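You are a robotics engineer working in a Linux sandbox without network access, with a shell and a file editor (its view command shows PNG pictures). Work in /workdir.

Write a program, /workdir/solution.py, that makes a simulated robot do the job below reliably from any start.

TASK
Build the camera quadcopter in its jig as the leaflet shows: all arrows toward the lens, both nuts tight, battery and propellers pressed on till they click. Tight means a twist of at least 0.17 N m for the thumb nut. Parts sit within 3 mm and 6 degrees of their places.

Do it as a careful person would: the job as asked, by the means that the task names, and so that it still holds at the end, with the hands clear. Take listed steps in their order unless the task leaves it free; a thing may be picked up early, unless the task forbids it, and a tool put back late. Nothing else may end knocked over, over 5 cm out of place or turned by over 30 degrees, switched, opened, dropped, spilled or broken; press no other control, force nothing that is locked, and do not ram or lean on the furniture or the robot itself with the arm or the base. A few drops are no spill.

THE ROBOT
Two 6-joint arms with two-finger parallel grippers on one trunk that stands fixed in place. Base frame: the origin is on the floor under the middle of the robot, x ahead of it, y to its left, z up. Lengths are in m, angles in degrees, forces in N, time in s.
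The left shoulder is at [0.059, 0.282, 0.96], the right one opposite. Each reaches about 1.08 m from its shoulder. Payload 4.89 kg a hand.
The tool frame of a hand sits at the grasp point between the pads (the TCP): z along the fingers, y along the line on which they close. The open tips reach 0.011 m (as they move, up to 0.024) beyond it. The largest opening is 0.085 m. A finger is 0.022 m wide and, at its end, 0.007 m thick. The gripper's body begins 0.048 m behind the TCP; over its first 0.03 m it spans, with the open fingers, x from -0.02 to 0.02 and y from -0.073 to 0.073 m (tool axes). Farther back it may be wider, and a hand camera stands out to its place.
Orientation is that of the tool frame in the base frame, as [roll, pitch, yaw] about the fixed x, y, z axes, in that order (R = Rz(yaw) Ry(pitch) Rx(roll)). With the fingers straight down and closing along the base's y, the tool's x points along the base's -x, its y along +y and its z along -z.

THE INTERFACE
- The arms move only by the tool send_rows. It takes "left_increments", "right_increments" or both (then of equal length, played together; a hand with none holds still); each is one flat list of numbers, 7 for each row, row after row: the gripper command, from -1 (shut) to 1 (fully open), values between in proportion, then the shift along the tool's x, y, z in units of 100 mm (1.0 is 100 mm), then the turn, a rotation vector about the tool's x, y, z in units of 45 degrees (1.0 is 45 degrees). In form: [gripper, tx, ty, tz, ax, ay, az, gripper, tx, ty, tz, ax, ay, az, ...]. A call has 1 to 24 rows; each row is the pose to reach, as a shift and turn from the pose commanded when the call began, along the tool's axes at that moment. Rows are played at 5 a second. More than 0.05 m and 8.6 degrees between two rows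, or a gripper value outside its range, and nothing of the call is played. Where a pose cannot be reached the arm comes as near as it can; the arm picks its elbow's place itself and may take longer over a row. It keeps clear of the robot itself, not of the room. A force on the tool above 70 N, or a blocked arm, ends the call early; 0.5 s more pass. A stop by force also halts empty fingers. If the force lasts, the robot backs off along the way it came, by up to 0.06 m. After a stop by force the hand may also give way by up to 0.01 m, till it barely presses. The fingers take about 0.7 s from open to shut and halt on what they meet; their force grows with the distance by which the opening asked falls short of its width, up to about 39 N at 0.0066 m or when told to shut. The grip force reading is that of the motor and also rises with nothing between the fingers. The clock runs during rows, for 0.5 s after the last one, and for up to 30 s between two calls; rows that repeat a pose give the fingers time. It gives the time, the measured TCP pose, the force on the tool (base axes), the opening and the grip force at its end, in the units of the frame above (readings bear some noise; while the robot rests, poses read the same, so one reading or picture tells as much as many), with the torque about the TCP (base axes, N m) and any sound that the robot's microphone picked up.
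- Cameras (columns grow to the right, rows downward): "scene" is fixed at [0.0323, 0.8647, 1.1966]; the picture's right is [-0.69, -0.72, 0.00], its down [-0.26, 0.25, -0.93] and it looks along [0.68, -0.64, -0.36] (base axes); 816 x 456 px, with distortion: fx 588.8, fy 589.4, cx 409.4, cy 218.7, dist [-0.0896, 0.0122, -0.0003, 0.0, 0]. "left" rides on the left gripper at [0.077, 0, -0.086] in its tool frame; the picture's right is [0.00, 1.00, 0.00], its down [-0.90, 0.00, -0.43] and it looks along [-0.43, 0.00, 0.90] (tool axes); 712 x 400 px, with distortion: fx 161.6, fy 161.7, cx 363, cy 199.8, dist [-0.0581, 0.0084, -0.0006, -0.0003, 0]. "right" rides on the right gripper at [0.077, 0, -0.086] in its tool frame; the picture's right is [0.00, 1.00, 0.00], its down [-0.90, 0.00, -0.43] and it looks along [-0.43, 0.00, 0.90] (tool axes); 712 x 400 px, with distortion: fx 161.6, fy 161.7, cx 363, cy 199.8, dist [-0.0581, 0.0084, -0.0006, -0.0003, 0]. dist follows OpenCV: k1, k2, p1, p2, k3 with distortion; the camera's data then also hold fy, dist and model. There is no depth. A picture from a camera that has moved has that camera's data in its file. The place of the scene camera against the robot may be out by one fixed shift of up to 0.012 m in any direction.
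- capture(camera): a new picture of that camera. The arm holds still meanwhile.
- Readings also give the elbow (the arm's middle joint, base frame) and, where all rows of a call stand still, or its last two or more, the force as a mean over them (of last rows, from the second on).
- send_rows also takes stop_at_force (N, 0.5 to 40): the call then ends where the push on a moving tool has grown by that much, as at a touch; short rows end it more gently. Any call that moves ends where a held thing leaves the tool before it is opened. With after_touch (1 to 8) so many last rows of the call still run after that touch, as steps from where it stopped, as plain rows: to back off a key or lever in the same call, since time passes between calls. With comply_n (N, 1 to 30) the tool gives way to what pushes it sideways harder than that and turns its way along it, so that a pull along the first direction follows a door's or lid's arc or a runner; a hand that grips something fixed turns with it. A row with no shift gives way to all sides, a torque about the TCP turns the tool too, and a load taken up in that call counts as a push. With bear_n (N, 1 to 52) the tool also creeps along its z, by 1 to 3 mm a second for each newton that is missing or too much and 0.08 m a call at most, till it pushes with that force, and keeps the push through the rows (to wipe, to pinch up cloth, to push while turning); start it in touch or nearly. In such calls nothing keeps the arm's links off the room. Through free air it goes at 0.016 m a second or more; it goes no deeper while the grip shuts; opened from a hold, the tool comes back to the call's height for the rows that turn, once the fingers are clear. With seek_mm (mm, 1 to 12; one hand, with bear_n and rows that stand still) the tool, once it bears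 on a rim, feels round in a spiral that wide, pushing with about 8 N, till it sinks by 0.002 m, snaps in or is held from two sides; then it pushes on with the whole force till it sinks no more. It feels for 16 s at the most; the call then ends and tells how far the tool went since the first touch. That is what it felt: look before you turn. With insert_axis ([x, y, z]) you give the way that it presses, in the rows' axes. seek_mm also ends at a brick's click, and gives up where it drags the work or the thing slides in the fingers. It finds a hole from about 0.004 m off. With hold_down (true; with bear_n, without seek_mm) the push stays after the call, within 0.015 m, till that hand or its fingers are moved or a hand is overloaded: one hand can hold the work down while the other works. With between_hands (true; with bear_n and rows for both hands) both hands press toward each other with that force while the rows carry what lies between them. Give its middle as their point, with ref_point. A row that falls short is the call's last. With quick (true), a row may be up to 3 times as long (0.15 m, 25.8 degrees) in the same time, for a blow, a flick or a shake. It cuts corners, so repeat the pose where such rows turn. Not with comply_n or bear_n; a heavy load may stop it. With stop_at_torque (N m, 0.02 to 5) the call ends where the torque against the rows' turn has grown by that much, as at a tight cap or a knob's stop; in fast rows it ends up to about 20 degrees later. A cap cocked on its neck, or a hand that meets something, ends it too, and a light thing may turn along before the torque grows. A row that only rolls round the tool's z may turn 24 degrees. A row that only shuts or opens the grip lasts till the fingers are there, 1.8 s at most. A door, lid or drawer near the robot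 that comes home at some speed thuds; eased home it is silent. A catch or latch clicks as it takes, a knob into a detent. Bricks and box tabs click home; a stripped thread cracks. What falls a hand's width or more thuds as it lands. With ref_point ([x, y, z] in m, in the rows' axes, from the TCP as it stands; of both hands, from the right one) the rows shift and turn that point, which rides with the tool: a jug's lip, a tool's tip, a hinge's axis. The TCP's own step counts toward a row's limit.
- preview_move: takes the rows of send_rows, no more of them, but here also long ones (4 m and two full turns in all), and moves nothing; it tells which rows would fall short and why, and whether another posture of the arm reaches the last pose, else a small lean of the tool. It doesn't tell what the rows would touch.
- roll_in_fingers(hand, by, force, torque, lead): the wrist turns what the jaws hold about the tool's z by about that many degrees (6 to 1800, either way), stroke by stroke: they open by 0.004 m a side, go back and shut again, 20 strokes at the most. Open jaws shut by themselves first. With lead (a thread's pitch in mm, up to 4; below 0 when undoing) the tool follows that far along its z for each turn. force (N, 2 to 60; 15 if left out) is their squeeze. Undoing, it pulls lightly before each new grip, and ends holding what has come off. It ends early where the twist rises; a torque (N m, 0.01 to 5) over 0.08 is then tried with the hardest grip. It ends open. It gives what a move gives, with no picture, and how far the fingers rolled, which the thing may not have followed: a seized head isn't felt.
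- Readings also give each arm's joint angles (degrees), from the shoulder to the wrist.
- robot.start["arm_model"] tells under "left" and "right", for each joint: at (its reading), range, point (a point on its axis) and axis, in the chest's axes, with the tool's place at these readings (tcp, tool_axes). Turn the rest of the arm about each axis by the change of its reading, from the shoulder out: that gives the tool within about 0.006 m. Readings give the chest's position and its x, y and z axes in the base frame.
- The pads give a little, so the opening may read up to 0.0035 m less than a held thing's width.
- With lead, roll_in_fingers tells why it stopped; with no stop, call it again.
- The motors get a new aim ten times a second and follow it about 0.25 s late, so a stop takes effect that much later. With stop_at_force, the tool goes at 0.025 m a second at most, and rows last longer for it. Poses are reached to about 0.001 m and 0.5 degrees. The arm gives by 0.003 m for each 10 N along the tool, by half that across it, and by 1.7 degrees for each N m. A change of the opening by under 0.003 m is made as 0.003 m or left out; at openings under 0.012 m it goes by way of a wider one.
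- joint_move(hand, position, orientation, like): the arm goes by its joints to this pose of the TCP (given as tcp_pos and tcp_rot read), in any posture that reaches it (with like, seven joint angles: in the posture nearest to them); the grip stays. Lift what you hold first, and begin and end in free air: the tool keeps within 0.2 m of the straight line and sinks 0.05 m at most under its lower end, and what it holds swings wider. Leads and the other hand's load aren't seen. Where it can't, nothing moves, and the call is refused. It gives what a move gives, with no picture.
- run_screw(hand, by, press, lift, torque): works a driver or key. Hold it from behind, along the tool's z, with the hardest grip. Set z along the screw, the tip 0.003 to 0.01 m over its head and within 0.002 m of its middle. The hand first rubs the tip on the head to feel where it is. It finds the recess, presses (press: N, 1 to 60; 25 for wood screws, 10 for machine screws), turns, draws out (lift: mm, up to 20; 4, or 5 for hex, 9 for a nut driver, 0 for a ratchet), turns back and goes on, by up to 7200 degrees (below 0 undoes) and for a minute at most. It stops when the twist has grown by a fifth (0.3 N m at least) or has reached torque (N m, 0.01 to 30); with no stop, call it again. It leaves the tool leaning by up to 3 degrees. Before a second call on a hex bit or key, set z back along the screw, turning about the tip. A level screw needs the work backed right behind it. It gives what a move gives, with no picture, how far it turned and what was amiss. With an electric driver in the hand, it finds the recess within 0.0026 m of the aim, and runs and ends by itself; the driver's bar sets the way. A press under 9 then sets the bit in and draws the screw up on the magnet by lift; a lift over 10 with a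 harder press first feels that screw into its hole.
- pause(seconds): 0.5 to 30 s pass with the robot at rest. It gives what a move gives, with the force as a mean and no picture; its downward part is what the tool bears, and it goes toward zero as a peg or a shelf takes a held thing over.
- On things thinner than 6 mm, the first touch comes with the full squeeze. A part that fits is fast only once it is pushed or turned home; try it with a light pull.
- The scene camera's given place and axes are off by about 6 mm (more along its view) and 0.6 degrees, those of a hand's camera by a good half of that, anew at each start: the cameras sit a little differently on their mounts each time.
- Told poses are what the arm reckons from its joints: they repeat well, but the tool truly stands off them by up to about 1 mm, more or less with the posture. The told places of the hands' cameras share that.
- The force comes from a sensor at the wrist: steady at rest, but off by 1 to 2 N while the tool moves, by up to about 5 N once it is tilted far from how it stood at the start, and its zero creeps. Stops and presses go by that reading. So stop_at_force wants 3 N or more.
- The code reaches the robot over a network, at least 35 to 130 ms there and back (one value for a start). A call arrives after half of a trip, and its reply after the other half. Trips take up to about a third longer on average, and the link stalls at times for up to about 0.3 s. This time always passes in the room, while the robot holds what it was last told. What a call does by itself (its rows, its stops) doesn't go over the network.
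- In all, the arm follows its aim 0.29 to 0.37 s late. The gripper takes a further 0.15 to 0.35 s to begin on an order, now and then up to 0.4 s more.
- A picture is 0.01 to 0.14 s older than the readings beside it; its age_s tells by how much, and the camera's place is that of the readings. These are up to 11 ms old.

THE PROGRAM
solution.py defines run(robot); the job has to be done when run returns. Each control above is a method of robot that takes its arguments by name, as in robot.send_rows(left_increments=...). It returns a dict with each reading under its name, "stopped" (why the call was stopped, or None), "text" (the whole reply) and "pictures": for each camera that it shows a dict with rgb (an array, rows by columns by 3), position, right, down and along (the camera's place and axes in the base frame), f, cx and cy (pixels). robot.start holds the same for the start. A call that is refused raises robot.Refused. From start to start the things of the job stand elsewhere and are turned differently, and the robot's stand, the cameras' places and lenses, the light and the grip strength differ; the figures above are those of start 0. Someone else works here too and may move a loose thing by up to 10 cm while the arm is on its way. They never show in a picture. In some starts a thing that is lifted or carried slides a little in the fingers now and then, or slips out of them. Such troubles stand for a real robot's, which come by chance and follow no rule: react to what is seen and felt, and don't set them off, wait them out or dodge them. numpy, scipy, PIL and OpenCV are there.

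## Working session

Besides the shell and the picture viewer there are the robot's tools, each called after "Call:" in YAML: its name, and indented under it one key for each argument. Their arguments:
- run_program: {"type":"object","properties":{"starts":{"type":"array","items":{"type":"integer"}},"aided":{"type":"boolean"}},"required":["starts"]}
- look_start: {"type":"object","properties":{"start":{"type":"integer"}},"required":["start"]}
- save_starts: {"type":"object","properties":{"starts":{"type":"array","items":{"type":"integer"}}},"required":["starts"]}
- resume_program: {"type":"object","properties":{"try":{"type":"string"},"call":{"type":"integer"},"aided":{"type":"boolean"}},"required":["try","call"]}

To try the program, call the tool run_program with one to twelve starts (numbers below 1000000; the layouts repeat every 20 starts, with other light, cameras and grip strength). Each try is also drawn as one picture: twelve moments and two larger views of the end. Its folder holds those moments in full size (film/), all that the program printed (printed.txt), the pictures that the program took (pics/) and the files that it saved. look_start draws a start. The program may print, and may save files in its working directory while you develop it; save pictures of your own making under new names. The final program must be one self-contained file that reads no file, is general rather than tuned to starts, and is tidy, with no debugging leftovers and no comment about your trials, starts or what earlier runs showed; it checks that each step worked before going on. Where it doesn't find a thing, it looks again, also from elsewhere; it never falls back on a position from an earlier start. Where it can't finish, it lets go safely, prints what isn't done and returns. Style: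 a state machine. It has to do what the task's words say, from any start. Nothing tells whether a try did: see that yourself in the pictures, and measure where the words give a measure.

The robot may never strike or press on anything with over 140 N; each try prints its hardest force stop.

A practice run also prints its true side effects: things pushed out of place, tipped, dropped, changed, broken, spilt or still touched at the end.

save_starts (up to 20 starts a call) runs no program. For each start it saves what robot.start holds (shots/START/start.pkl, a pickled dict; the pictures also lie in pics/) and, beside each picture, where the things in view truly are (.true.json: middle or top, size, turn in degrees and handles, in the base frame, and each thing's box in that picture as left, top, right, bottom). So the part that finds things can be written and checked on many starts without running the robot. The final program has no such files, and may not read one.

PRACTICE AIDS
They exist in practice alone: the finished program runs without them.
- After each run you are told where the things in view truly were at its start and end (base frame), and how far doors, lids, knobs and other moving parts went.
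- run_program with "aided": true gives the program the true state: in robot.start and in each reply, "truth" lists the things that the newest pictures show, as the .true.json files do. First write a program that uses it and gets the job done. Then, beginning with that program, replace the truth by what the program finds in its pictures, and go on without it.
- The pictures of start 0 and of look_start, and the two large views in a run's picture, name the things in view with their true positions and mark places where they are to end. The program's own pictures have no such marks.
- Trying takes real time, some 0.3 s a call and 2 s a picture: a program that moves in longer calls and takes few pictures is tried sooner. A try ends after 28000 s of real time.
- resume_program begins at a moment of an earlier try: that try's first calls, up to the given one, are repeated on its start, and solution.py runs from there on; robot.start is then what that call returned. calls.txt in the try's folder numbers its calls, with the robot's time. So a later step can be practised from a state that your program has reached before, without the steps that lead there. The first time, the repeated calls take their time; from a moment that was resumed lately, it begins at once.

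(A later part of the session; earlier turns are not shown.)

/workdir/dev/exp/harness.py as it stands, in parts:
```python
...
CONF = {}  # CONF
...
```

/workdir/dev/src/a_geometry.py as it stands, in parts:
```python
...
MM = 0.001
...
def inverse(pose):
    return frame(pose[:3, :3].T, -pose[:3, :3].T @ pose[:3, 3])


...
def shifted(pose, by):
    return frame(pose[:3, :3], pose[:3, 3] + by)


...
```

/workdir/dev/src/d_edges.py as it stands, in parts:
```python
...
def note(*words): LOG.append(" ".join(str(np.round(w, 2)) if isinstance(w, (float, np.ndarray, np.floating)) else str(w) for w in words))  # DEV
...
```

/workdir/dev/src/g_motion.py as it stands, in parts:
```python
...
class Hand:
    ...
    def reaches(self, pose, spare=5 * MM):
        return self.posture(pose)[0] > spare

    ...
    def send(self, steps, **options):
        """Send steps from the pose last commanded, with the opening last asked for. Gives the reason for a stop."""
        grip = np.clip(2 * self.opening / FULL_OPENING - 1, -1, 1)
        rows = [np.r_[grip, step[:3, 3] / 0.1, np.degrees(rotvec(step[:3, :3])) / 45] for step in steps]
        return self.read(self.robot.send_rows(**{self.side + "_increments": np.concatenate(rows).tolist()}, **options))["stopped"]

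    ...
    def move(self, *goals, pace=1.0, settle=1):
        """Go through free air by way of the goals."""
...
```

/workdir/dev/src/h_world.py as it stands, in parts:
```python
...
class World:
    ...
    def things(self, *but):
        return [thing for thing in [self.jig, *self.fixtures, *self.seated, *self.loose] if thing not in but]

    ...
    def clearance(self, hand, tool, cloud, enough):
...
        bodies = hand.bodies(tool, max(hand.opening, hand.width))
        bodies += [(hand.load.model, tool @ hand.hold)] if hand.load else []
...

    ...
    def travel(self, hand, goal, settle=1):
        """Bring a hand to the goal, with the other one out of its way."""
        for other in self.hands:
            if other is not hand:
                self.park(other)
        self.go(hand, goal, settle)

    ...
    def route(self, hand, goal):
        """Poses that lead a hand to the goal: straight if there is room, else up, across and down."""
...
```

```bash
cd /workdir && cat dev/src/g_motion.py dev/src/h_world.py && cat dev/exp/harness.py dev/exp/rim.py
```

```text
from c_hand_shape import *  # DEV
from d_edges import *  # DEV


# ---------------------------------------------------------------- moving a hand

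class Setback(Exception):
    """A step did not work out; the job goes on from a new look."""


class Ear:
    """Follows the push fits by their sounds: a snap as one goes home, a pop as one comes off."""

    def __init__(self):
        self.clicked = False    # the part being fitted is home
        self.alarmed = False    # one that was fitted earlier has come off

    def listen(self, reply):
        heard = str(reply.get("heard"))
        self.clicked |= "snap" in heard or "click" in heard
        if "pop" in heard:
            self.alarmed, self.clicked = self.alarmed or not self.clicked, False
        return reply


class Hand:
    """One arm with its gripper and camera."""

    def __init__(self, robot, side, ear):
        self.robot, self.side, self.ear = robot, side, ear
        chain, chest = robot.start["arm_model"][side], np.array(robot.start["chest position"])
        points, axes = np.array(chain["point"]) + chest, np.array(chain["axis"])
        self.base, self.outward = points[0], np.sign(points[0][1])
        in_plane = points - np.outer(points @ axes[1], axes[1])
        self.span = np.linalg.norm(np.diff(in_plane[2:5], axis=0), axis=1).sum()
        self.offset = (points[6] - points[0]) @ axes[1]
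        self.knuckle = abs((points[6] - points[5]) @ axes[5])
        self.length = abs((chain["tcp"] + chest - points[5]) @ axes[6])
        self.links = Model([prism(oblong(-170, 70, -55, 55), -55, 55, "hand", edges=""),
                            prism(oblong(-155, -45, 0, -1.5 * self.offset / MM), -55, 55, "hand", edges="")])
        self.mount, self.bias = np.eye(4), np.zeros(3)
        self.load, self.hold, self.sight, self.held_width = None, None, None, None
        self.read(robot.start)
        self.opening = min(self.width, FULL_OPENING)

    def read(self, reply):
        angles = reply[self.side + "_tcp_rot"]
        self.pose = frame(Rotation.from_euler("xyz", angles, degrees=True).as_matrix(),
                          reply[self.side + "_tcp_pos"] + self.bias)
        self.width = reply[self.side + "_width"]
        self.force = np.array(reply[self.side + "_contact_force"])
        self.twist = -self.pose[:3, 2] @ reply[self.side + "_moment"]
        self.reply = reply  # DEV
        return self.ear.listen(reply)

    def gripping(self):
        return abs(self.width - self.held_width) < 2.5 * MM

    def wrist(self, position, pointing):
        """The wrist's centre, the two axes that lead to it, and how much of the arm's span is left over."""
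        centre = position - self.length * pointing
        x, y, _ = (centre - self.base).T
        bearing = np.arctan2(y, x) - np.arcsin(np.clip(self.offset / np.hypot(x, y), -1, 1))
        lateral = np.array([-np.sin(bearing), np.cos(bearing), 0 * bearing]).T
        link = unit(cross(pointing, lateral))
        stretch = centre - self.knuckle * link - self.base - self.offset * lateral
        return centre, link, lateral, self.span - np.linalg.norm(stretch, axis=-1)

    def posture(self, pose):
        """For a pose or a stack of them: the reach left over (below zero if there is none), and the last joint's angle.

        The wrist also has to stay well ahead of both shoulders, and the hand must not fold back against the forearm.
        """
        centre, link, lateral, slack = self.wrist(pose[..., :3, 3], pose[..., :3, 2])
        roll = np.degrees(np.arctan2((link * pose[..., :3, 1]).sum(-1), -(link * pose[..., :3, 0]).sum(-1)))
        folded = self.outward * (lateral * pose[..., :3, 2]).sum(-1)
        slack = np.minimum.reduce([slack, centre[..., 0] - self.base[0] - 0.32, 0.4 * (0.81 - folded)])
        return np.where(abs(roll) < 168, slack, -1.0), roll

    def bodies(self, tool, opening):
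        """The gripper, its camera and the wrist's links as (model, pose) pairs."""
        centre, link, lateral, _ = self.wrist(tool[:3, 3], tool[:3, 2])
        return [(hand_shape(int(round(min(opening, FULL_OPENING) / MM))), tool), (WRIST, tool),
                (self.links, frame(np.array([link, lateral, cross(link, lateral)]).T, centre))]

    def roll(self, pose):
        return self.posture(pose)[1]

    def reaches(self, pose, spare=5 * MM):
        return self.posture(pose)[0] > spare

    def posed(self, position, pointing, roll):
        link = self.wrist(position, pointing)[1]
        return frame(np.array([-link, cross(link, pointing), pointing]).T @ turn(Z, roll), position)

    def glide(self, start, goal, pace):
        """Poses from start to goal, a row apart, that never wind the last joint through its stop."""
        rolls = self.roll(start), self.roll(goal)
        distance = np.linalg.norm(goal[:3, 3] - start[:3, 3])
        count = int(np.ceil(max(distance / (48 * MM), abs(rolls[1] - rolls[0]) / 8.3, 1e-6) / pace))
        while True:
            poses = [self.posed(start[:3, 3] + share * (goal[:3, 3] - start[:3, 3]),
                                unit(start[:3, 2] + share * (goal[:3, 2] - start[:3, 2])),
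                                rolls[0] + share * (rolls[1] - rolls[0]))
                     for share in np.arange(1, count + 1) / count]
            turns = [np.linalg.norm(difference(b, a)[3:]) for a, b in zip([start] + poses, poses)]
            if np.degrees(max(turns)) < 8.3 * pace:
                return poses
            count += 1

    def send(self, steps, **options):
        """Send steps from the pose last commanded, with the opening last asked for. Gives the reason for a stop."""
        grip = np.clip(2 * self.opening / FULL_OPENING - 1, -1, 1)
        rows = [np.r_[grip, step[:3, 3] / 0.1, np.degrees(rotvec(step[:3, :3])) / 45] for step in steps]
        return self.read(self.robot.send_rows(**{self.side + "_increments": np.concatenate(rows).tolist()}, **options))["stopped"]

    def play(self, poses, **options):
        """Go through the poses, a row for each. Gives the reason if the hand was stopped or held back."""
        stopped = None
        while poses and not stopped:
            steps = [inverse(self.pose) @ pose for pose in poses[:24]]
            turns = np.cumsum([np.linalg.norm(difference(b, a)[3:]) for a, b in zip([np.eye(4)] + steps, steps)])
            steps = steps[:max(1, int((np.degrees(turns) < 175).sum()))]
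            goal, poses = poses[len(steps) - 1], poses[len(steps) - 1:] if len(steps) < len(poses) else []
            stopped = self.send(steps, **options) or ("bear_n" not in options and self.catch_up(goal))
            if self.load and not self.gripping():
                raise Setback(f"the {self.load.kind.name} slipped out of the fingers")
        return stopped

    def catch_up(self, goal):
        """Close the gap that a long move may leave. If the hand is held back instead, stop pushing, and say so."""
        pushed = np.zeros(3)
        for share in (0, 1):
            lag = goal[:3, 3] - self.pose[:3, 3]
            if np.linalg.norm(lag) < 1.8 * MM:
                return None
            note("lag", lag / MM, mmdeg(difference(goal, self.pose))[3:], self.force)  # DEV
            if np.linalg.norm(self.force) < 8:
                if share * np.linalg.norm(lag) > 12 * MM:
                    return "out of reach"
                pushed += share * lag
                self.nudge(share * lag)
        lag = goal[:3, 3] - self.pose[:3, 3]
        if np.linalg.norm(lag) < 2.5 * MM:
            return None
        self.nudge(-lag - pushed)
        return "held back"

    def nudge(self, shift):
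        shares = np.linspace(0, 1, 2 + int(np.linalg.norm(shift) / 0.04))[1:]
        self.send([frame(origin=share * shift @ self.pose[:3, :3]) for share in shares])

    def move(self, *goals, pace=1.0, settle=1):
        """Go through free air by way of the goals."""
        poses, start = [], self.pose
        for goal in goals:
            poses += self.glide(start, goal, pace) if np.abs(goal - start).max() > 1e-6 else []
            start = goal
        stopped = self.play(poses + [start] * settle, quick=pace > 1)
        if stopped and "left the tool" in stopped and len(goals) == 1:
            stopped = self.play(self.glide(self.pose, start, 1) + [start] * settle)
        if stopped and np.linalg.norm(self.pose[:3, 3] - start[:3, 3]) > 4 * MM:
            raise Setback(f"the {self.side} hand did not get where it was sent ({stopped})")

    def short_of(self, goal, way):
        return (goal[:3, 3] - self.pose[:3, 3]) @ way

    def feel(self, goal, way, step, force):
        """Go to the goal along a direction, in steps of this length, till the push grows by the force. True if it did."""
        distance = self.short_of(goal, way)
        count = max(1, int(np.ceil(abs(distance) / step)))
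        poses = [shifted(goal, -way * left) for left in np.linspace(distance, 0, count + 1)[1:]]
        return bool(self.play(poses, stop_at_force=force))

    def bear(self, force):
        """Push down on what the hand touches. The arm yields outward under a load, so the push leans inward."""
        way = unit(0.12 * unit((self.base - self.pose[:3, 3]) * [1, 1, 0]) - Z)
        self.feel(shifted(self.pose, (3 + 0.8 * force) * MM * way), way, 1.5 * MM, force)

    def seek(self, millimetres):
        """Bear down lightly and feel round for the guide that the held part has just missed."""
        self.play([self.pose] * 3, bear_n=8, seek_mm=millimetres, insert_axis=(-self.pose[2, :3]).tolist())

    def wipe(self, shift):
        """Go by a level shift while bearing down lightly."""
        self.play([shifted(self.pose, share * shift) for share in np.linspace(0, 1, 7)], bear_n=4, insert_axis=(-self.pose[2, :3]).tolist())

    def set_opening(self, opening):
        self.opening = opening
        self.play([self.pose] * 2)

    def back_off(self, distance):
        """Draw the fingers back along their length as far as the arm's reach allows, or upward if they are held back."""
        goals = [shifted(self.pose, -share * distance * self.pose[:3, 2]) for share in (1, 0.75, 0.5, 0.25)]
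        try:
            self.move(next((goal for goal in goals if self.reaches(goal, 0)), goals[-1]))
        except Setback:
            self.feel(shifted(self.pose, distance * Z), Z, 5 * MM, 10)

    def look(self):
        picture = self.ear.listen(self.robot.capture(camera=self.side))["pictures"][self.side]
        view = View(picture, self.pose, self.mount)
        view.screens = self.bodies(self.pose, self.width)[:1]
        view.number = len(RECORD)  # DEV
        RECORD.append(dict(picture, side=self.side, tool=self.pose, width=self.width, tag=list(TAG), mount=self.mount))  # DEV
        return view
from f_jig import *  # DEV
from g_motion import *  # DEV


# ---------------------------------------------------------------- what stands on the table, and getting about

class World:
    """The table with the jig, the parts and whatever else must not be hit."""

    BERTH = 14 * MM

    def __init__(self, hands):
        self.hands = hands
        self.jig, self.rim, self.wall = None, None, np.inf
        self.fixtures, self.seated, self.loose = [], [], []

    @property
    def table(self):
        return self.jig.pose[2, 3]

    def things(self, *but):
        return [thing for thing in [self.jig, *self.fixtures, *self.seated, *self.loose] if thing not in but]

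    def cloud(self, things, near=None, within=np.inf):
        """Surface points of the things, optionally only those near a point as seen from above."""
        points = np.vstack([np.zeros((0, 3))] + [thing.skin for thing in things if near is None
                                                 or np.linalg.norm((thing.centre - near)[:2]) < within + thing.model.radius])
        return points if near is None else points[np.linalg.norm((points - near)[:, :2], axis=1) < within]

    def room(self, bodies, cloud, enough):
        """How far the (model, pose) bodies stay from the cloud, counted up to enough."""
        least = enough
        for model, pose in bodies:
            corners = apply(pose, model.vertices)
            low, high = corners.min(0), corners.max(0)
            points = cloud[cloud[:, 2] > low[2] - enough]
            points = points[((points > low - enough) & (points < high + enough)).all(1)]
            least = min(least, model.nearest(apply(inverse(pose), points), enough))
        return least

    def leeway(self, bodies):
        """How far the bodies stay above the table, and short of the wall behind it."""
        corners = np.vstack([apply(pose, model.vertices) for model, pose in bodies])
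        return min(corners[:, 2].min() - self.table, self.wall - corners[:, 0].max())

    def clearance(self, hand, tool, cloud, enough):
        """How far a hand at this pose, and what it holds, stay from the cloud, the table and the wall."""
        bodies = hand.bodies(tool, max(hand.opening, hand.width))
        bodies += [(hand.load.model, tool @ hand.hold)] if hand.load else []
        return min(self.room(bodies, cloud, enough), self.leeway(bodies))

    def headroom(self, part, pose):
        """How far a part has to rise from a pose to be clear of all that stands within its outline."""
        skin = apply(pose, part.model.skin)
        cloud = self.cloud(self.things(part), apply(pose, part.model.centre), part.model.radius + 5 * MM)
        within = cloud[cKDTree(skin[:, :2]).query(cloud[:, :2])[0] < 3 * MM]
        return max(0.0, within[:, 2].max(initial=0) - skin[:, 2].min())

    def on_jig(self, thing):
        return np.abs(apply(inverse(self.jig.pose), thing.centre)[:2]).max() < 0.1

    def rest_pose(self, hand):
        return hand.posed(hand.base + (0.36, 0.2 * hand.outward, 0.06), -Z, 0)

    def park(self, hand):
        if np.linalg.norm(hand.pose[:3, 3] - self.rest_pose(hand)[:3, 3]) > 0.02:
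            self.go(hand, self.rest_pose(hand))

    def travel(self, hand, goal, settle=1):
        """Bring a hand to the goal, with the other one out of its way."""
        for other in self.hands:
            if other is not hand:
                self.park(other)
        self.go(hand, goal, settle)

    def go(self, hand, goal, settle=1):
        route = self.route(hand, goal)
        if not route:
            raise Setback(f"there is no clear way for the {hand.side} hand")
        low = min(hand.pose[2, 3], goal[2, 3]) < self.table + 0.1
        hand.move(*route, pace=1.0 if hand.load or low else 2.0, settle=settle)

    def route(self, hand, goal):
        """Poses that lead a hand to the goal: straight if there is room, else up, across and down."""
        cloud, start = self.cloud(self.things(hand.load)), hand.pose
        ends = [(pose[:3, 3], self.clearance(hand, pose, cloud, self.BERTH)) for pose in (start, goal)]

        def passable(a, b, upright):
            for pose in hand.glide(a, b, 0.3):
                needs = [room - MM + 0.3 * np.linalg.norm((pose[:3, 3] - at) * [1, 1, not upright]) for at, room in ends]
                need = min(3 * MM if upright else self.BERTH, *needs)
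                if not hand.reaches(pose, 0) or self.clearance(hand, pose, cloud, self.BERTH) < need:
                    return False
            return True

        def routes():
            yield [goal]
            for back, height in itertools.product((0, 0.05, 0.12, 0.2), (0.065, 0.09, 0.125, 0.17, 0.3)):
                first, last = (self.raised(hand, pose, height) for pose in (start, goal))
                aside = [self.raised(hand, shifted(pose, -back * X), height) for pose in (first, last)] if back else []
                yield [first, *aside, last, goal]

        for route in routes():
            legs = list(itertools.pairwise([start] + route))
            if all(passable(a, b, len(legs) > 1 and i in (0, len(legs) - 1)) for i, (a, b) in enumerate(legs)):
                return route
        return None

    def raised(self, hand, pose, height):
        """The pose lifted to this height over the table, and drawn in as far as the arm's reach demands."""
        pose = shifted(pose, Z * max(0, self.table + height - pose[2, 3]))
        roll, inward = hand.roll(pose), unit((hand.base - pose[:3, 3]) * [1, 1, 0])
        for step in np.arange(0, 0.15, 0.004):
            drawn = hand.posed(pose[:3, 3] + step * inward, pose[:3, 2], roll)
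            if hand.reaches(drawn):
                return drawn
        return pose

    def viewpoint(self, hand, target, eye, like, size=0.0, give=0.3):
        """A pose with the camera near eye and the target in clear view, turned as much like `like` as may be."""
        cloud = self.cloud(self.things(hand.load), near=eye, within=0.4 + give)
        outward = unit((eye - hand.base) * [1, 1, 0])
        options = itertools.product(range(-180, 180, 30), (0, 8, 16, 26, 38), np.arange(0, give + 0.001, 0.02),
                                    (0, 0.015, 0.03, 0.05, 0.08))
        for yaw, lean, back, rise in sorted(options, key=lambda option: np.abs(option) @ (1, 2.5, 1500, 400)):
            rotation, spot = turn(np.cross(outward, Z), lean) @ turn(Z, yaw) @ like, eye - back * outward + rise * Z
            x, y, z = (target - spot) @ rotation @ CAMERA[:3, :3]
            extent = np.degrees(size / np.linalg.norm(target - spot))
            if not (-50 + extent < np.degrees(np.arctan2(y, z)) < 4 - extent and abs(x) < z) or rotation[2, 2] > -0.65:
                continue
            tool = frame(rotation, spot - rotation @ CAMERA[:3, 3])
            if hand.reaches(tool, 8 * MM) and self.clearance(hand, tool, cloud, 0.013) > 0.012:
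                return tool
        return None

    def observe(self, hand, target, eye, like, size=0.0, give=0.3):
        """A list with the view of the target from near eye; empty if the hand can't get there."""
        tool = self.viewpoint(hand, target, eye, like, size, give)
        if tool is None or not self.route(hand, tool):
            return []
        self.travel(hand, tool, settle=2)
        return [hand.look().balance(self.jig.pose)]
import pickle, time, os, json, traceback, re
CONF = {}  # CONF
KINDS = {k.name: k for k in TRAYS + PARTS}
class Done(BaseException): pass
class Counting:
    def __init__(s, robot): s.r = robot; s.start = robot.start; s.Refused = robot.Refused
    def __getattr__(s, name):
        def call(**kw):
            CALLS[0] += 1
            out = getattr(s.r, name)(**kw)
            if name != 'capture' and (out.get('stopped') or name != 'send_rows' or 'bear_n' in kw or re.search('sound|heard', out['text'], re.I)):
                note('   >', CALLS[0], name, {k: v for k, v in kw.items() if 'incr' not in k and 'axis' not in k}, brief(out))
            return out
        return call
def brief(out):
    return ' | '.join(l for l in out['text'].split('\n') if not re.match(r'(left|right|chest|time)[_ :]', l)).replace('the force on the tool changed by as much as was asked', 'F').replace("; the commanded pose now lies on the row's line, as far along as the tool got", '')[:420]
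def sound(hand): return ''
def checkpoint(job):
    w = job.world; n = sum(bool(s.part) for s in job.steps)
    pack = lambda L: [(t.kind.name if t.kind else 'leaflet', t.pose, t.quality) for t in L]
    if job.planner.seen: return
    pickle.dump(dict(start={k: job.robot.start[k] for k in ('arm_model', 'chest position')}, call=CALLS[0], jig=w.jig.pose, rim=w.rim, wall=w.wall, fixtures=pack(w.fixtures), seated=pack(w.seated), loose=pack(w.loose),
                     hands=[(h.mount, h.bias, h.opening) for h in w.hands], steps=[w.seated.index(s.part) if s.part else None for s in job.steps]), open(f'ck{CALLS[0]}.pkl', 'wb'))
    note('CHECKPOINT', CALLS[0], 'seated', n)
    if n >= CONF.get('stop', 99): raise Done
def restore(job, ck):
    w = job.world
    unpack = lambda L: [Thing(KINDS[n].model if n in KINDS else LEAFLET, T, KINDS.get(n)) for n, T, q in L]
    w.jig, w.rim, w.fixtures, w.seated, w.loose = Thing(JIG, ck['jig']), ck['rim'], unpack(ck['fixtures']), unpack(ck['seated']), unpack(ck['loose'])
    w.wall = ck.get('wall', ck['jig'][0, 3] + 0.49)
    for t, (n, T, q) in zip(w.seated, ck['seated']): t.quality = min(q, 0.55)
    for h, v in zip(w.hands, ck['hands']): h.mount, h.bias, h.opening = v
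    for s, i in zip(job.steps, ck['steps']): s.part = None if i is None else w.seated[i]
    for h in w.hands: h.read(job.robot.start)
    CALLS[0] = ck['call']
def run(robot):
    t0 = time.time(); robot = Counting(robot); ck = None
    if robot.start['time'] > 0:
        ck = pickle.load(open(CONF['resume'], 'rb'))
        robot.start = {**ck['start'], **robot.start}
        if 'left_tcp_pos' not in robot.start: robot.start = {**robot.start, **robot.pause(seconds=0.5)}; ck['call'] += 1
    job = Job(robot)
    try:
        if ck: restore(job, ck)
        if ck: job.surveyed = True
        if 'pre' in globals(): pre(job)
        job.run(job.choose if ck else job.survey)
    except Done: pass
    except Exception: note(traceback.format_exc()); print(traceback.format_exc()[-500:])
    open('log.txt', 'w').write('\n'.join(LOG) + '\n')
    pickle.dump(RECORD, open('log.pkl', 'wb')); pickle.dump(SHOWN, open('shown.pkl', 'wb'))
    print('real', round(time.time() - t0), 'cpu', round(time.process_time()), 'seated', len(job.world.seated))
def pre(job):
    w = job.world
    w.rim = ConvexHull(np.array([apply(w.jig.pose, (x, y, 0))[:2] for x in (-.49, .23) for y in (-.595, .595)])).equations
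```

```bash
cd /workdir && cat dev/src/j_look.py
```

```text
from i_plan import *  # DEV


# ---------------------------------------------------------------- looking round

SLIDING = (np.array([1, 0.3, 2]) * MM, (0.2, 3, 0.3))


def facing(direction):
    """Fingers down, with the camera looking along this direction."""
    return turn(Z, np.degrees(np.arctan2(direction[1], direction[0]))) @ DOWN


def upright(tool):
    """The nearest rotation to the tool's with the fingers no more than 20 degrees from straight down."""
    lean = 180 - tilt(tool)
    return tool[:3, :3] if lean < 20 else turn(np.cross(tool[:3, 2], -Z), lean - 20) @ tool[:3, :3]


class Lookout:
    """Takes pictures with the hands' cameras and keeps the world up to date with them."""

    def __init__(self, world, planner):
        self.world, self.planner = world, planner

    def find_jig(self):
        for ahead, lean in ((0.65, 12), (0.75, 20), (0.55, 5)):
            views = []
            for hand in sorted(self.world.hands, key=lambda hand: hand.pose[1, 3] * hand.outward):
                hand.move(frame(turn(Y, -lean) @ DOWN, (ahead, 0.19 * hand.outward, 1.02)), pace=2)
                views.append(hand.look())
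            pose, match = find_jig(views)
            if match > 0.45:
                self.world.jig, self.world.fixtures = Thing(JIG, pose), [Thing(UNSEEN, pose)]
                return True
        return False

    def circle_jig(self, hand):
        """Views of the jig from several sides."""
        centre, views = self.world.jig.pose[:3, 3], []
        radial = unit((centre - hand.base) * [1, 1, 0])
        for yaw, short, height, lean in ((-80, 0.05, 0.17, 0), (0, 0.15, 0.15, 25), (0, 0.04, 0.19, 0),
                                         (70, 0.1, 0.17, 15), (140, 0.03, 0.16, 0)):
            ahead = turn(Z, yaw * hand.outward) @ radial
            views += self.world.observe(hand, centre, centre - short * ahead + height * Z,
                                        turn(np.cross(ahead, Z), lean) @ facing(ahead), 0.07)
        return views

    def sweep(self, hand, shift=0.0):
        """Views of the hand's half of the table: one past the leaflet to its far edge, the others from above."""
        spots = [self.world.jig.pose[:3, 3] + (ahead + shift / 2, (aside + shift) * hand.outward, 0)
                 for row, aside in enumerate((0.44, 0.27, 0.09)) for ahead in (0.15, -0.01, -0.17)[::-1 if row % 2 else 1]]
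        views = self.world.observe(hand, spots[0] + 0.3 * X, spots[0] + 0.22 * Z, facing(X))
        for spot in spots:
            views += self.world.observe(hand, spot, spot + 0.2 * Z, facing(X), 0.06)
        return views

    def touch_table(self, hand, views):
        """The table's height, felt at a bare spot near the jig."""
        world = self.world
        plan = Plan(views, world.jig.pose[:3, 3], (0.22, 0.4), 5 * MM)
        spots = plan.grid[ndimage.distance_transform_edt(np.pad(plan.layer("table", 0) > 0.6, 1))[1:-1, 1:-1] * plan.step > 0.034]
        spots = spots[np.argsort(np.linalg.norm(spots - world.jig.pose[:3, 3] + 0.1 * X, axis=1))]
        for spot in spots[::10][:4]:
            hand.opening = 22 * MM
            tool = frame(facing(spot - hand.base), spot + tip_reach(hand.opening) * Z)
            if hand.reaches(shifted(tool, 0.07 * Z)):
                world.travel(hand, shifted(tool, 0.05 * Z))
                touched = (hand.feel(shifted(tool, 4 * MM * Z), -Z, 5 * MM, 4)
                           or hand.feel(shifted(tool, -5 * MM * Z), -Z, 0.5 * MM, 3))
                note("touch", hand.side, (hand.pose[:3, 3] - tool[:3, 3]) / MM, hand.force, hand.width / MM)  # DEV
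                height = hand.pose[2, 3] - tip_reach(hand.width)
                hand.move(shifted(tool, 0.05 * Z))
                if touched and abs(height - world.table) < 3 * MM:
                    return height
        return world.table

    def calibrate(self, hand, first):
        """Learn how the hand's camera sits. Gives the views taken, which cover the hand's half of the table."""
        world, agreed = self.world, self.world.jig.pose
        close = self.circle_jig(hand)
        world.jig.pose, hand.mount, match = calibrate(close, agreed, hand.mount, 10 * MM)
        note("calibrated", hand.side, world.jig.pose[:3, 3] / MM, mmdeg(difference(hand.mount, np.eye(4))), match)  # DEV
        if match < 0.35:
            world.jig.pose, hand.mount = agreed, np.eye(4)
            raise Setback(f"the {hand.side} camera does not show the jig as it should")
        views = close + self.sweep(hand)
        felt = shifted(world.jig.pose, (self.touch_table(hand, views) - world.table) * Z)
        felt, hand.mount, match = calibrate(close, felt, hand.mount, 0.003 * MM)
        note("felt", hand.side, felt[:3, 3] / MM, mmdeg(difference(hand.mount, np.eye(4))), match)  # DEV
        world.jig.pose = frame(turn(Z, heading(felt)), felt[:3, 3]) if first else agreed
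        hand.bias = world.jig.pose[:3, 3] - felt[:3, 3]
        hand.pose = shifted(hand.pose, hand.bias)
        for view in views:
            view.tool, view.screens = shifted(view.tool, hand.bias), [(model, shifted(pose, hand.bias)) for model, pose in view.screens]
            view.remount(hand.mount)
        return views

    def map_table(self, views):
        """Find the table's rim, the leaflet, the wall and the trays."""
        world = self.world
        plan = Plan(views, apply(world.jig.pose, (-0.12, 0, 0)), (0.38, 0.63), 5 * MM)
        tabletop = plan.tabletop()
        pose, match = find_leaflet(views, world.jig.pose)
        world.fixtures = [Thing(LEAFLET, pose)] if match > 0.35 else world.fixtures
        world.rim, world.wall = tabletop.equations, max(tabletop.max_bound[0], world.cloud(world.fixtures)[:, 0].max())
        for kind in TRAYS:
            world.fixtures += search(kind, 1, plan, world.things(), world.rim)
        for rest in (tray for tray in world.fixtures if tray.kind is REST):
            showing = best_views(views, rest.centre, 6)
            rest.pose = max((rest.pose @ frame(turn(Z, yaw)) for yaw in SQUARE),
                            key=lambda pose: support([Outline(view, RAILS, pose).measure(2) for view in showing], 1.2))

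    def missing(self, kind):
        return kind.count - sum(thing.kind is kind for thing in self.world.things())

    def seats(self, kind):
        """Poses at which a part of this kind would stand on a seat that is due, or be caught on its guides."""
        return [shifted(step.place(self.world), share * step.entry * Z)
                for step in self.planner.due() if step.kind is kind for share in (0, 0.4, 0.75)]

    def nearest_hand(self, point):
        return min(self.world.hands, key=lambda hand: np.linalg.norm(hand.base - point) + 0.1 * np.linalg.norm(hand.pose[:3, 3] - point))

    def scan_table(self, views, undisturbed=False):
        """Find the missing parts in views of the whole table; for those that don't stand upright, follow up their colours."""
        world = self.world
        plan = Plan(views, apply(world.jig.pose, (-0.09, 0, 0)), (0.33, 0.6))
        for kind in filter(self.missing, PARTS):
            for thing in search(kind, self.missing(kind), plan, world.things(), world.rim):
                thing.doubtful = not undisturbed or tilt(thing.pose) > ASKEW
                world.loose += [thing] * (thing.quality > PLAUSIBLE)
        for kind in filter(self.missing, PARTS):
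            for spot in [*plan.clues(kind, [thing for thing in world.things() if thing.kind not in TRAYS], world.rim), world.jig.pose[:3, 3]]:
                if self.missing(kind):
                    self.look_round(self.nearest_hand(spot), spot)

    def find_parts(self, views, centre, half):
        """Add to the world those missing parts that the views show round a point: first the upright, then the others."""
        world, plan, hints = self.world, Plan(views, centre, half), {}
        for kind in filter(self.missing, PARTS):
            found = search(kind, self.missing(kind), plan, world.things(), world.rim)
            hints[kind] = [thing.pose for thing in found] + self.seats(kind)
            for thing in found:
                thing.doubtful = True
                world.loose += [thing] * (thing.quality > SURE)
        for kind in PARTS:
            for _ in range(self.missing(kind)):
                thing = Rummage(kind, views, world.things(), centre, half, world.rim).best(hints[kind])
                if not thing:
                    break
                thing.doubtful = True
                world.loose.append(thing)

    def close_views(self, hand, part, like, count, height=0.125):
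        views, size = [], min(part.model.radius, 0.04)
        for ahead, aside in ((0.015, 0.03), (0.04, -0.03), (-0.005, -0.01), (0.02, -0.11), (0.02, 0.11))[:count]:
            eye = part.centre + like @ (ahead, aside, 0) + height * Z
            views += self.world.observe(hand, part.centre, eye, like, size, 0.14)
        return views

    def examine(self, part):
        """Look at a part from several sides to learn which way up it lies. It is forgotten if it isn't there."""
        world, part.doubtful = self.world, False
        hand = self.nearest_hand(part.centre)
        views = self.close_views(hand, part, facing(part.centre - hand.base), 5, 0.14)
        if len(views) > 1:
            centre, half = np.r_[part.centre[:2], world.table], 1.5 * part.model.radius + 0.03
            found = Rummage(part.kind, views, world.things(part), centre, half, world.rim).best([part.pose] + self.seats(part.kind))
            if found:
                part.pose, part.quality = found.pose, found.quality
                note("examined", part.kind.name, part.centre / MM, tilt(part.pose), part.quality, len(views))  # DEV
                show(views, part.model, part.pose, screens_near(part, world.things()))  # DEV
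            else:
                world.loose.remove(part)
                self.look_round(hand, part.centre)

    def remeasure(self, part, views):
        """Bring a loose part's pose up to date. False if the views don't show it there."""
        world = self.world
        others = world.things(part)
        tried = [refine(Thing(part.model, part.pose @ lookalike, part.kind), views, others, world.table, (7, 5, 3, 2, 1.5), 1)
                 for lookalike in part.kind.lookalikes]
        best = max(tried, key=lambda thing: thing.quality)
        note("remeasure", part.kind.name, len(views), [round(t.quality, 2) for t in tried], mmdeg(difference(best.pose, part.pose)), tilt(best.pose))  # DEV
        shown = best.quality > np.clip(0.8 * part.quality, DOUBTFUL, PLAUSIBLE)
        if shown:
            note("grounded", hover(best, others, world.table) / MM)  # DEV
            part.pose, part.quality = grounded(best, others, world.table).pose, best.quality
        return shown

    def inspect(self, hand, part, like):
        """Measure a loose part and its neighbours from near by. False, and the part forgotten, if it is not there."""
        world = self.world
        views = self.close_views(hand, part, like, 2 if tilt(part.pose) < 1 else 3)
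        if not views:
            raise Setback(f"the {hand.side} camera can't get near the {part.kind.name}")
        if not self.remeasure(part, views):
            world.loose.remove(part)
            self.look_round(hand, part.centre)
            return False
        show(views, part.model, part.pose, screens_near(part, world.things()))  # DEV
        for other in world.loose:
            near = other is not part and other.gap(part.centre[None])[0] < 0.045
            if near and len(best_views(views, other.centre, 2)) == 2:
                self.remeasure(other, views)
        return True

    def look_round(self, hand, centre):
        """Look for missing parts in the surroundings of a point."""
        world, views, centre = self.world, [], np.r_[centre[:2], self.world.table]
        like = facing(centre - hand.base)
        height = 0.24 if np.linalg.norm(centre - world.jig.pose[:3, 3]) < 0.2 else 0.2
        for i, j in CORNERS:
            spot = centre + like @ (0.06 * i, 0.06 * j, 0)
            views += world.observe(hand, spot, spot + height * Z, like, 0.06)
        self.find_parts(views, centre, 0.17)

    def look_everywhere(self, shift):
        """Search the whole table for the parts that are missing, or no longer where they were."""
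        world, views = self.world, []
        for hand in world.hands:
            views += self.sweep(hand, shift)
        for part in list(world.loose):
            showing = best_views(views, part.centre, 5)
            if len(showing) > 1 and not self.remeasure(part, showing):
                world.loose.remove(part)
        self.scan_table(views)

    def learn_hold(self, hand, level):
        """See how the part just gripped sits in the fingers, and how it looks there."""
        model, view = hand.load.model, hand.look().balance(self.world.jig.pose)
        spread = (np.array([0.15, 0.3, 0.1]) * MM, (0.1, 0.1, 0.5)) if level else (np.array([0.5, 0.3, 0.5]) * MM, (1, 1.5, 1.5))
        nominal = hand.hold  # DEV
        hand.hold = fit(model, hand.hold, [view.aboard()], (4, 3, 2, 1.5), spread)[0]
        hand.sight, outlines = fit(model, hand.hold, [view.aboard()], (3, 2, 1.5), SLIDING)
        note("hold", mmdeg(difference(hand.hold @ (m := frame(origin=model.centre)), nominal @ m)), "sight", mmdeg(difference(hand.sight @ m, nominal @ m)), quality(outlines))  # DEV
        show([view], model, view.tool @ hand.hold)  # DEV
        return quality(outlines)

    def watch_hold(self, hand, views):
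        """Follow a slide of the held part in the fingers. Gives how far its farthest point has moved."""
        model, aboard = hand.load.model, [view.aboard() for view in views]
        tip = frame(origin=(tip_reach(hand.width) - 4 * MM) * Z)
        slides = [tip @ frame(turn(Y, pitch), drop * MM * Z) @ inverse(tip) for pitch in (0, -12, 12) for drop in (0, 4, 8)]
        fits = [fit(model, slide @ hand.sight, aboard, (4, 3, 2, 1.5), SLIDING) for slide in slides]
        merits = [quality(outlines) * (1 if rank else 1.2) for rank, (_, outlines) in enumerate(fits)]
        sight = fits[np.argmax(merits)][0]
        before, after = (apply(pose, model.vertices) for pose in (hand.sight, sight))
        pixels = np.linalg.norm(aboard[0].project(after) - aboard[0].project(before), axis=1).mean()
        note("slide", mmdeg(difference(sight @ (m := frame(origin=model.centre)), hand.sight @ m)), "px", pixels, np.array(merits))  # DEV
        show(views[-1:], model, views[-1].tool @ sight)  # DEV
        if pixels < 1:
            return 0.0
        hand.hold, hand.sight = sight @ inverse(hand.sight) @ hand.hold, sight
        return np.linalg.norm(after - before, axis=1).max()

    def views_beside(self, hand, hover):
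        """Views of a seat from both sides of a hover over it, past the held part."""
        world, views = self.world, []
        cloud = world.cloud(world.things(hand.load), hover[:3, 3], 0.35)
        for side in sorted((1, -1), key=lambda side: side * hover[:3, 1] @ (hover[:3, 3] - hand.pose[:3, 3])):
            poses = [shifted(hover, unit(hover[:3, 0] * [1, 1, 0]) * -back + hover[:3, 1] * side * aside + rise * Z)
                     for aside, back, rise in itertools.product((0.028, 0.012, 0), (0.035, 0), (0, 0.015, 0.03))]
            pose = next((pose for pose in poses if hand.reaches(pose) and world.clearance(hand, pose, cloud, 6 * MM) > 4 * MM), hover)
            world.travel(hand, pose, settle=2)
            views.append(hand.look().balance(world.jig.pose))
        return views

    def measure_seat(self, step, views, part, pose):
        """How a step's seat has to be moved to agree with views that also show a part, at a pose for each view."""
        world = self.world
        if step.carrier:
            anchors, model, place = [step.carrier.part], ARM.model, step.carrier.part.pose
        else:
            anchors, place = [world.jig] + [thing for thing in world.seated if thing.kind is not ARM and thing is not part], world.jig.pose
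            model = Model([solid.moved(inverse(place) @ thing.pose) for thing in anchors for solid in thing.model.solids])
        screens = screens_near(Thing(model, place), world.things(part, *anchors))
        views = [copy.copy(view) for view in views]
        for view in views:
            view.screens = view.screens + [(part.model, pose(view))]
        seen, outlines = fit(model, place, views, (4, 3, 2, 1.5), (np.array([2, 2, 0.3]) * MM, (0.03, 0.03, 1.5)), screens)
        note("seat", mmdeg(difference(seen @ step.seat, place @ step.seat)), support(outlines))  # DEV
        show(views, model, seen, screens)  # DEV
        return seen @ inverse(place)

    def measure_fit(self, step, views, part, nominal):
        """Where the views show a step's seat and the part that should lie on it, and how well they show the part."""
        seat = self.measure_seat(step, views, part, lambda view: part.pose) @ nominal
        screens = screens_near(part, self.world.things())
        snug = (0.3 * MM, 0.4)
        trials = [(seat, snug, 1.15), (seat, (3 * MM, 4), 1.0)] + [(seat @ other, snug, 1.07) for other in part.kind.lookalikes[1:]]
        fits = [(*fit(part.model, pose, views, (5, 4, 3, 2, 1.5), spread, screens), favour) for pose, spread, favour in trials]
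        pose, outlines, _ = max(fits, key=lambda fitted: fitted[2] * quality(fitted[1]))
        note("verify", mmdeg(difference(pose @ (m := frame(origin=part.model.centre)), seat @ m)), quality(outlines), np.array([quality(f[1]) for f in fits]))  # DEV
        show(views, part.model, pose, screens)  # DEV
        return seat, pose, quality(outlines)

    def measure_swing(self, step, views, part, seat):
        """How far a seat on a motor stands aside of its place in the jig: the arms have play on their pins."""
        place = self.measure_seat(step.carrier, views, part, lambda view: part.pose) @ step.place(self.world)
        note("swing", (inverse(place) @ seat)[:3, 3] / MM)  # DEV
        return place[:3, 1] * (place[:3, 1] @ (seat[:3, 3] - place[:3, 3]))
```

```bash
cd /workdir && cat dev/build.py dev/sum.py dev/shown.py
```

```text
"""build.py [--final] [extra.py ...]: join dev/src into solution.py (DEV lines are kept unless --final, DEV imports never)"""
import sys,glob,re,os
final='--final' in sys.argv
extra=[a for a in sys.argv[1:] if not a.startswith('--')]
upto=[a[7:] for a in sys.argv if a.startswith('--upto=')]
files=sorted(glob.glob('/workdir/dev/src/*.py'))
if upto: files=[f for f in files if os.path.basename(f)[0]<=upto[0]]
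out=[]
for f in files+extra:
    lines=[l for l in open(f).read().split('\n') if not (l.endswith('# DEV') and (final or re.match(r'from [a-z]_\w+ import',l)))]
    out.append('\n'.join(lines).strip('\n'))
text='\n\n\n'.join(out)+'\n'
text=re.sub(r'\n{4,}','\n\n\n',text)
text=text.replace('CONF = {}  # CONF','CONF = '+open('/workdir/dev/conf.json').read().strip())
compile(text,'solution.py','exec')
open('/workdir/solution.py','w').write(text)
print(len(text.split('\n')),'lines')
"""sum.py RUN...: the unusual lines of each log"""
import sys,glob,re,numpy as np
def nums(l): return [float(x) for x in re.findall(r'-?\d+\.?\d*(?:e[-+]?\d+)?',l)]
for pat in [a for a in sys.argv[1:] if a[0]!='-']:
  for d in sorted(glob.glob(f'/workdir/runs/{pat}*')):
    try: L=open(d+'/log.txt').read().split('\n')
    except Exception: print(d,'no log'); continue
    out=[]; part=''; call=0; t=0
    for i,l in enumerate(L):
        w=l.split(' ')[0]
        if w=='==': t,call=nums(l)[0],int(nums(l)[1]); st=l.split()[1]
        if w=='choose': part=' '.join(l.split()[1:3])[:9]
        tag=f'{call}:{part}:'
        if w=='==' and st=='take' and 'relay' in L[i-1]: out.append(tag+'relay')
        if w=='SETBACK' or 'Traceback' in l or 'Error' in l: out.append(tag+'!!'+l[8:].replace('the ','').replace('did not get where it was sent','NOTTHERE')[:70] if w=='SETBACK' else l)
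        if w=='examined': out.append(tag+l[:60])
        if w=='choose' and max(nums(l.split('tilts')[1])[:2])>12: out.append(tag+'tilts'+l.split('tilts')[1])
        if w=='==' and st in('search','press'): out.append(tag+st.upper())
        if w=='found':
            n=len(re.findall(r'\(',l)); q=min(nums(l) or [0])
            if n!=18 or q<.45: out.append(f'found {n} minq {q}')
        if w=='sought': out.append(tag+'seek%+.0f>%+.0f(%.1f)'%(nums([x for x in L[:i] if x.startswith('felt')][-1])[2],nums(l)[2],np.hypot(*nums(l)[:2])))
        if w=='first': out.append(tag+'first%+.1f>%+.1f'%(nums(l)[2],nums(next(x for x in L[i:] if x.startswith(('felt','SETB'))))[2]))
        if w=='==' and st=='regrip': out.append(tag+'REGRIP')
        if w=='remeasure':
            q=max(nums(l.split('[')[1])); o=nums(l.split('[')[2])
            if q<.5 or np.linalg.norm(o[:3])>5: out.append(tag+f'remeas {l.split()[1]} q{q} d{np.linalg.norm(o[:3]):.0f}')
        if w=='slide' and nums(l.split('px')[1])[0]>.7: out.append(tag+'slide'+l[5:].split('px')[0]+'px%.1f'%nums(l.split('px')[1])[0])
        if w=='verify':
            o=nums(l)
            if np.hypot(*o[:2])>1.8 or abs(o[2])>2 or np.abs(o[3:6]).max()>4 or o[6]<.33: out.append(tag+'verify'+str(np.round(o[:6],1).tolist()+o[6:]))
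        if w=='hold' and nums(l)[-1]<.35: out.append(tag+'holdq%.2f'%nums(l)[-1])
        if 'thud' in l or 'crack' in l: out.append(tag+'THUD')
    print(d.split('/')[-1],f't={t:.0f} calls={call}',' | '.join(out))
"""shown.py run [tag words] : overlays recorded by show()"""
import sys; sys.path[:0]=['/workdir/dev']
from common import *
from types import SimpleNamespace as NS
d=glob.glob(f'/workdir/runs/{sys.argv[1]}*/')[0]; R=pickle.load(open(d+'log.pkl','rb')); S=pickle.load(open(d+'shown.pkl','rb'))
words=[w for w in sys.argv[2:] if not w[0].isdigit()]; rng=[w for w in sys.argv[2:] if w[0].isdigit()]
S=[s for s in S if all(any(x in str(s[1]) for x in w.split('|')) for w in words)]
if rng: a,b=map(int,rng[0].split('-')); S=[s for s in S if a<=s[0]<=b]
ims=[]
for n,tag,px,nr,off,w in S[:24]:
    if not len(px): continue
    v=NS(rgb=R[n]['rgb'],size=np.array([712,400])); k=max(1.5,min(6,450/(np.ptp(px,axis=0).max()+24)))
    im=overlay(v,[NS(pixels=px,normal=nr,offset=off,weight=w)],k); ImageDraw.Draw(im).text((2,2),f'{n} {tag}',fill='yellow'); ims.append(im)
cols=4 if len(ims)<=12 else 6
sheet(ims,cols=cols,cell=(1800//cols,1500//cols)); print(len(S))
```

```bash
cd /workdir && cat > dev/exp/stress.py <<'EOF'
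def pre(job):
    """Practice only: lets go of some parts on their way, to exercise the recovery."""
    rng = np.random.default_rng(int(abs(job.robot.start['right_tcp_pos'][0] * 1e4) + abs(job.robot.start['left_tcp_pos'][1] * 1e5)) + CONF.get('seed', 0))
    aim, tried = job.aim, set()
    def stressed():
        hand, part, step, w = job.move.hand, job.move.part, job.move.step, job.world
        first = step not in tried; tried.add(step)
        if first and rng.random() < CONF.get('p', 0.3) and part.kind.name.split()[0] not in CONF.get('spare', ()):
            hover = shifted(job.move.leaving.pose @ inverse(hand.hold), (step.entry + 6 * MM) * Z)
            cloud = w.cloud(w.things(part))
            for _ in range(40):
                r, a = rng.uniform(0.02, 0.14), rng.uniform(0, 2 * np.pi)
                pose = hover.copy(); pose[:2, 3] = w.jig.pose[:2, 3] + r * np.array([np.cos(a), np.sin(a)]); pose[2, 3] = max(hover[2, 3], w.table + 0.065)
                while w.clearance(hand, pose, cloud, 0.012) < 0.01 and pose[2, 3] < w.table + 0.15: pose[2, 3] += 0.005
                if hand.reaches(pose) and w.route(hand, pose):
                    w.travel(hand, pose)
                    note('STRESS drop', part.kind.name, (inverse(w.jig.pose) @ pose)[:3, 3] / MM)
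                    hand.opening = hand.width + 8 * MM
                    hand.send([np.eye(4)] * 3)
                    hand.opening = 0
                    hand.send([np.eye(4)] * 3)
                    break
        return aim()
    stressed.__name__ = 'aim'
    job.aim = stressed
EOF
echo '{"stop":99,"p":0.3}' > dev/conf.json && python dev/build.py dev/exp/harness.py dev/exp/stress.py
```

```text
2752 lines
```

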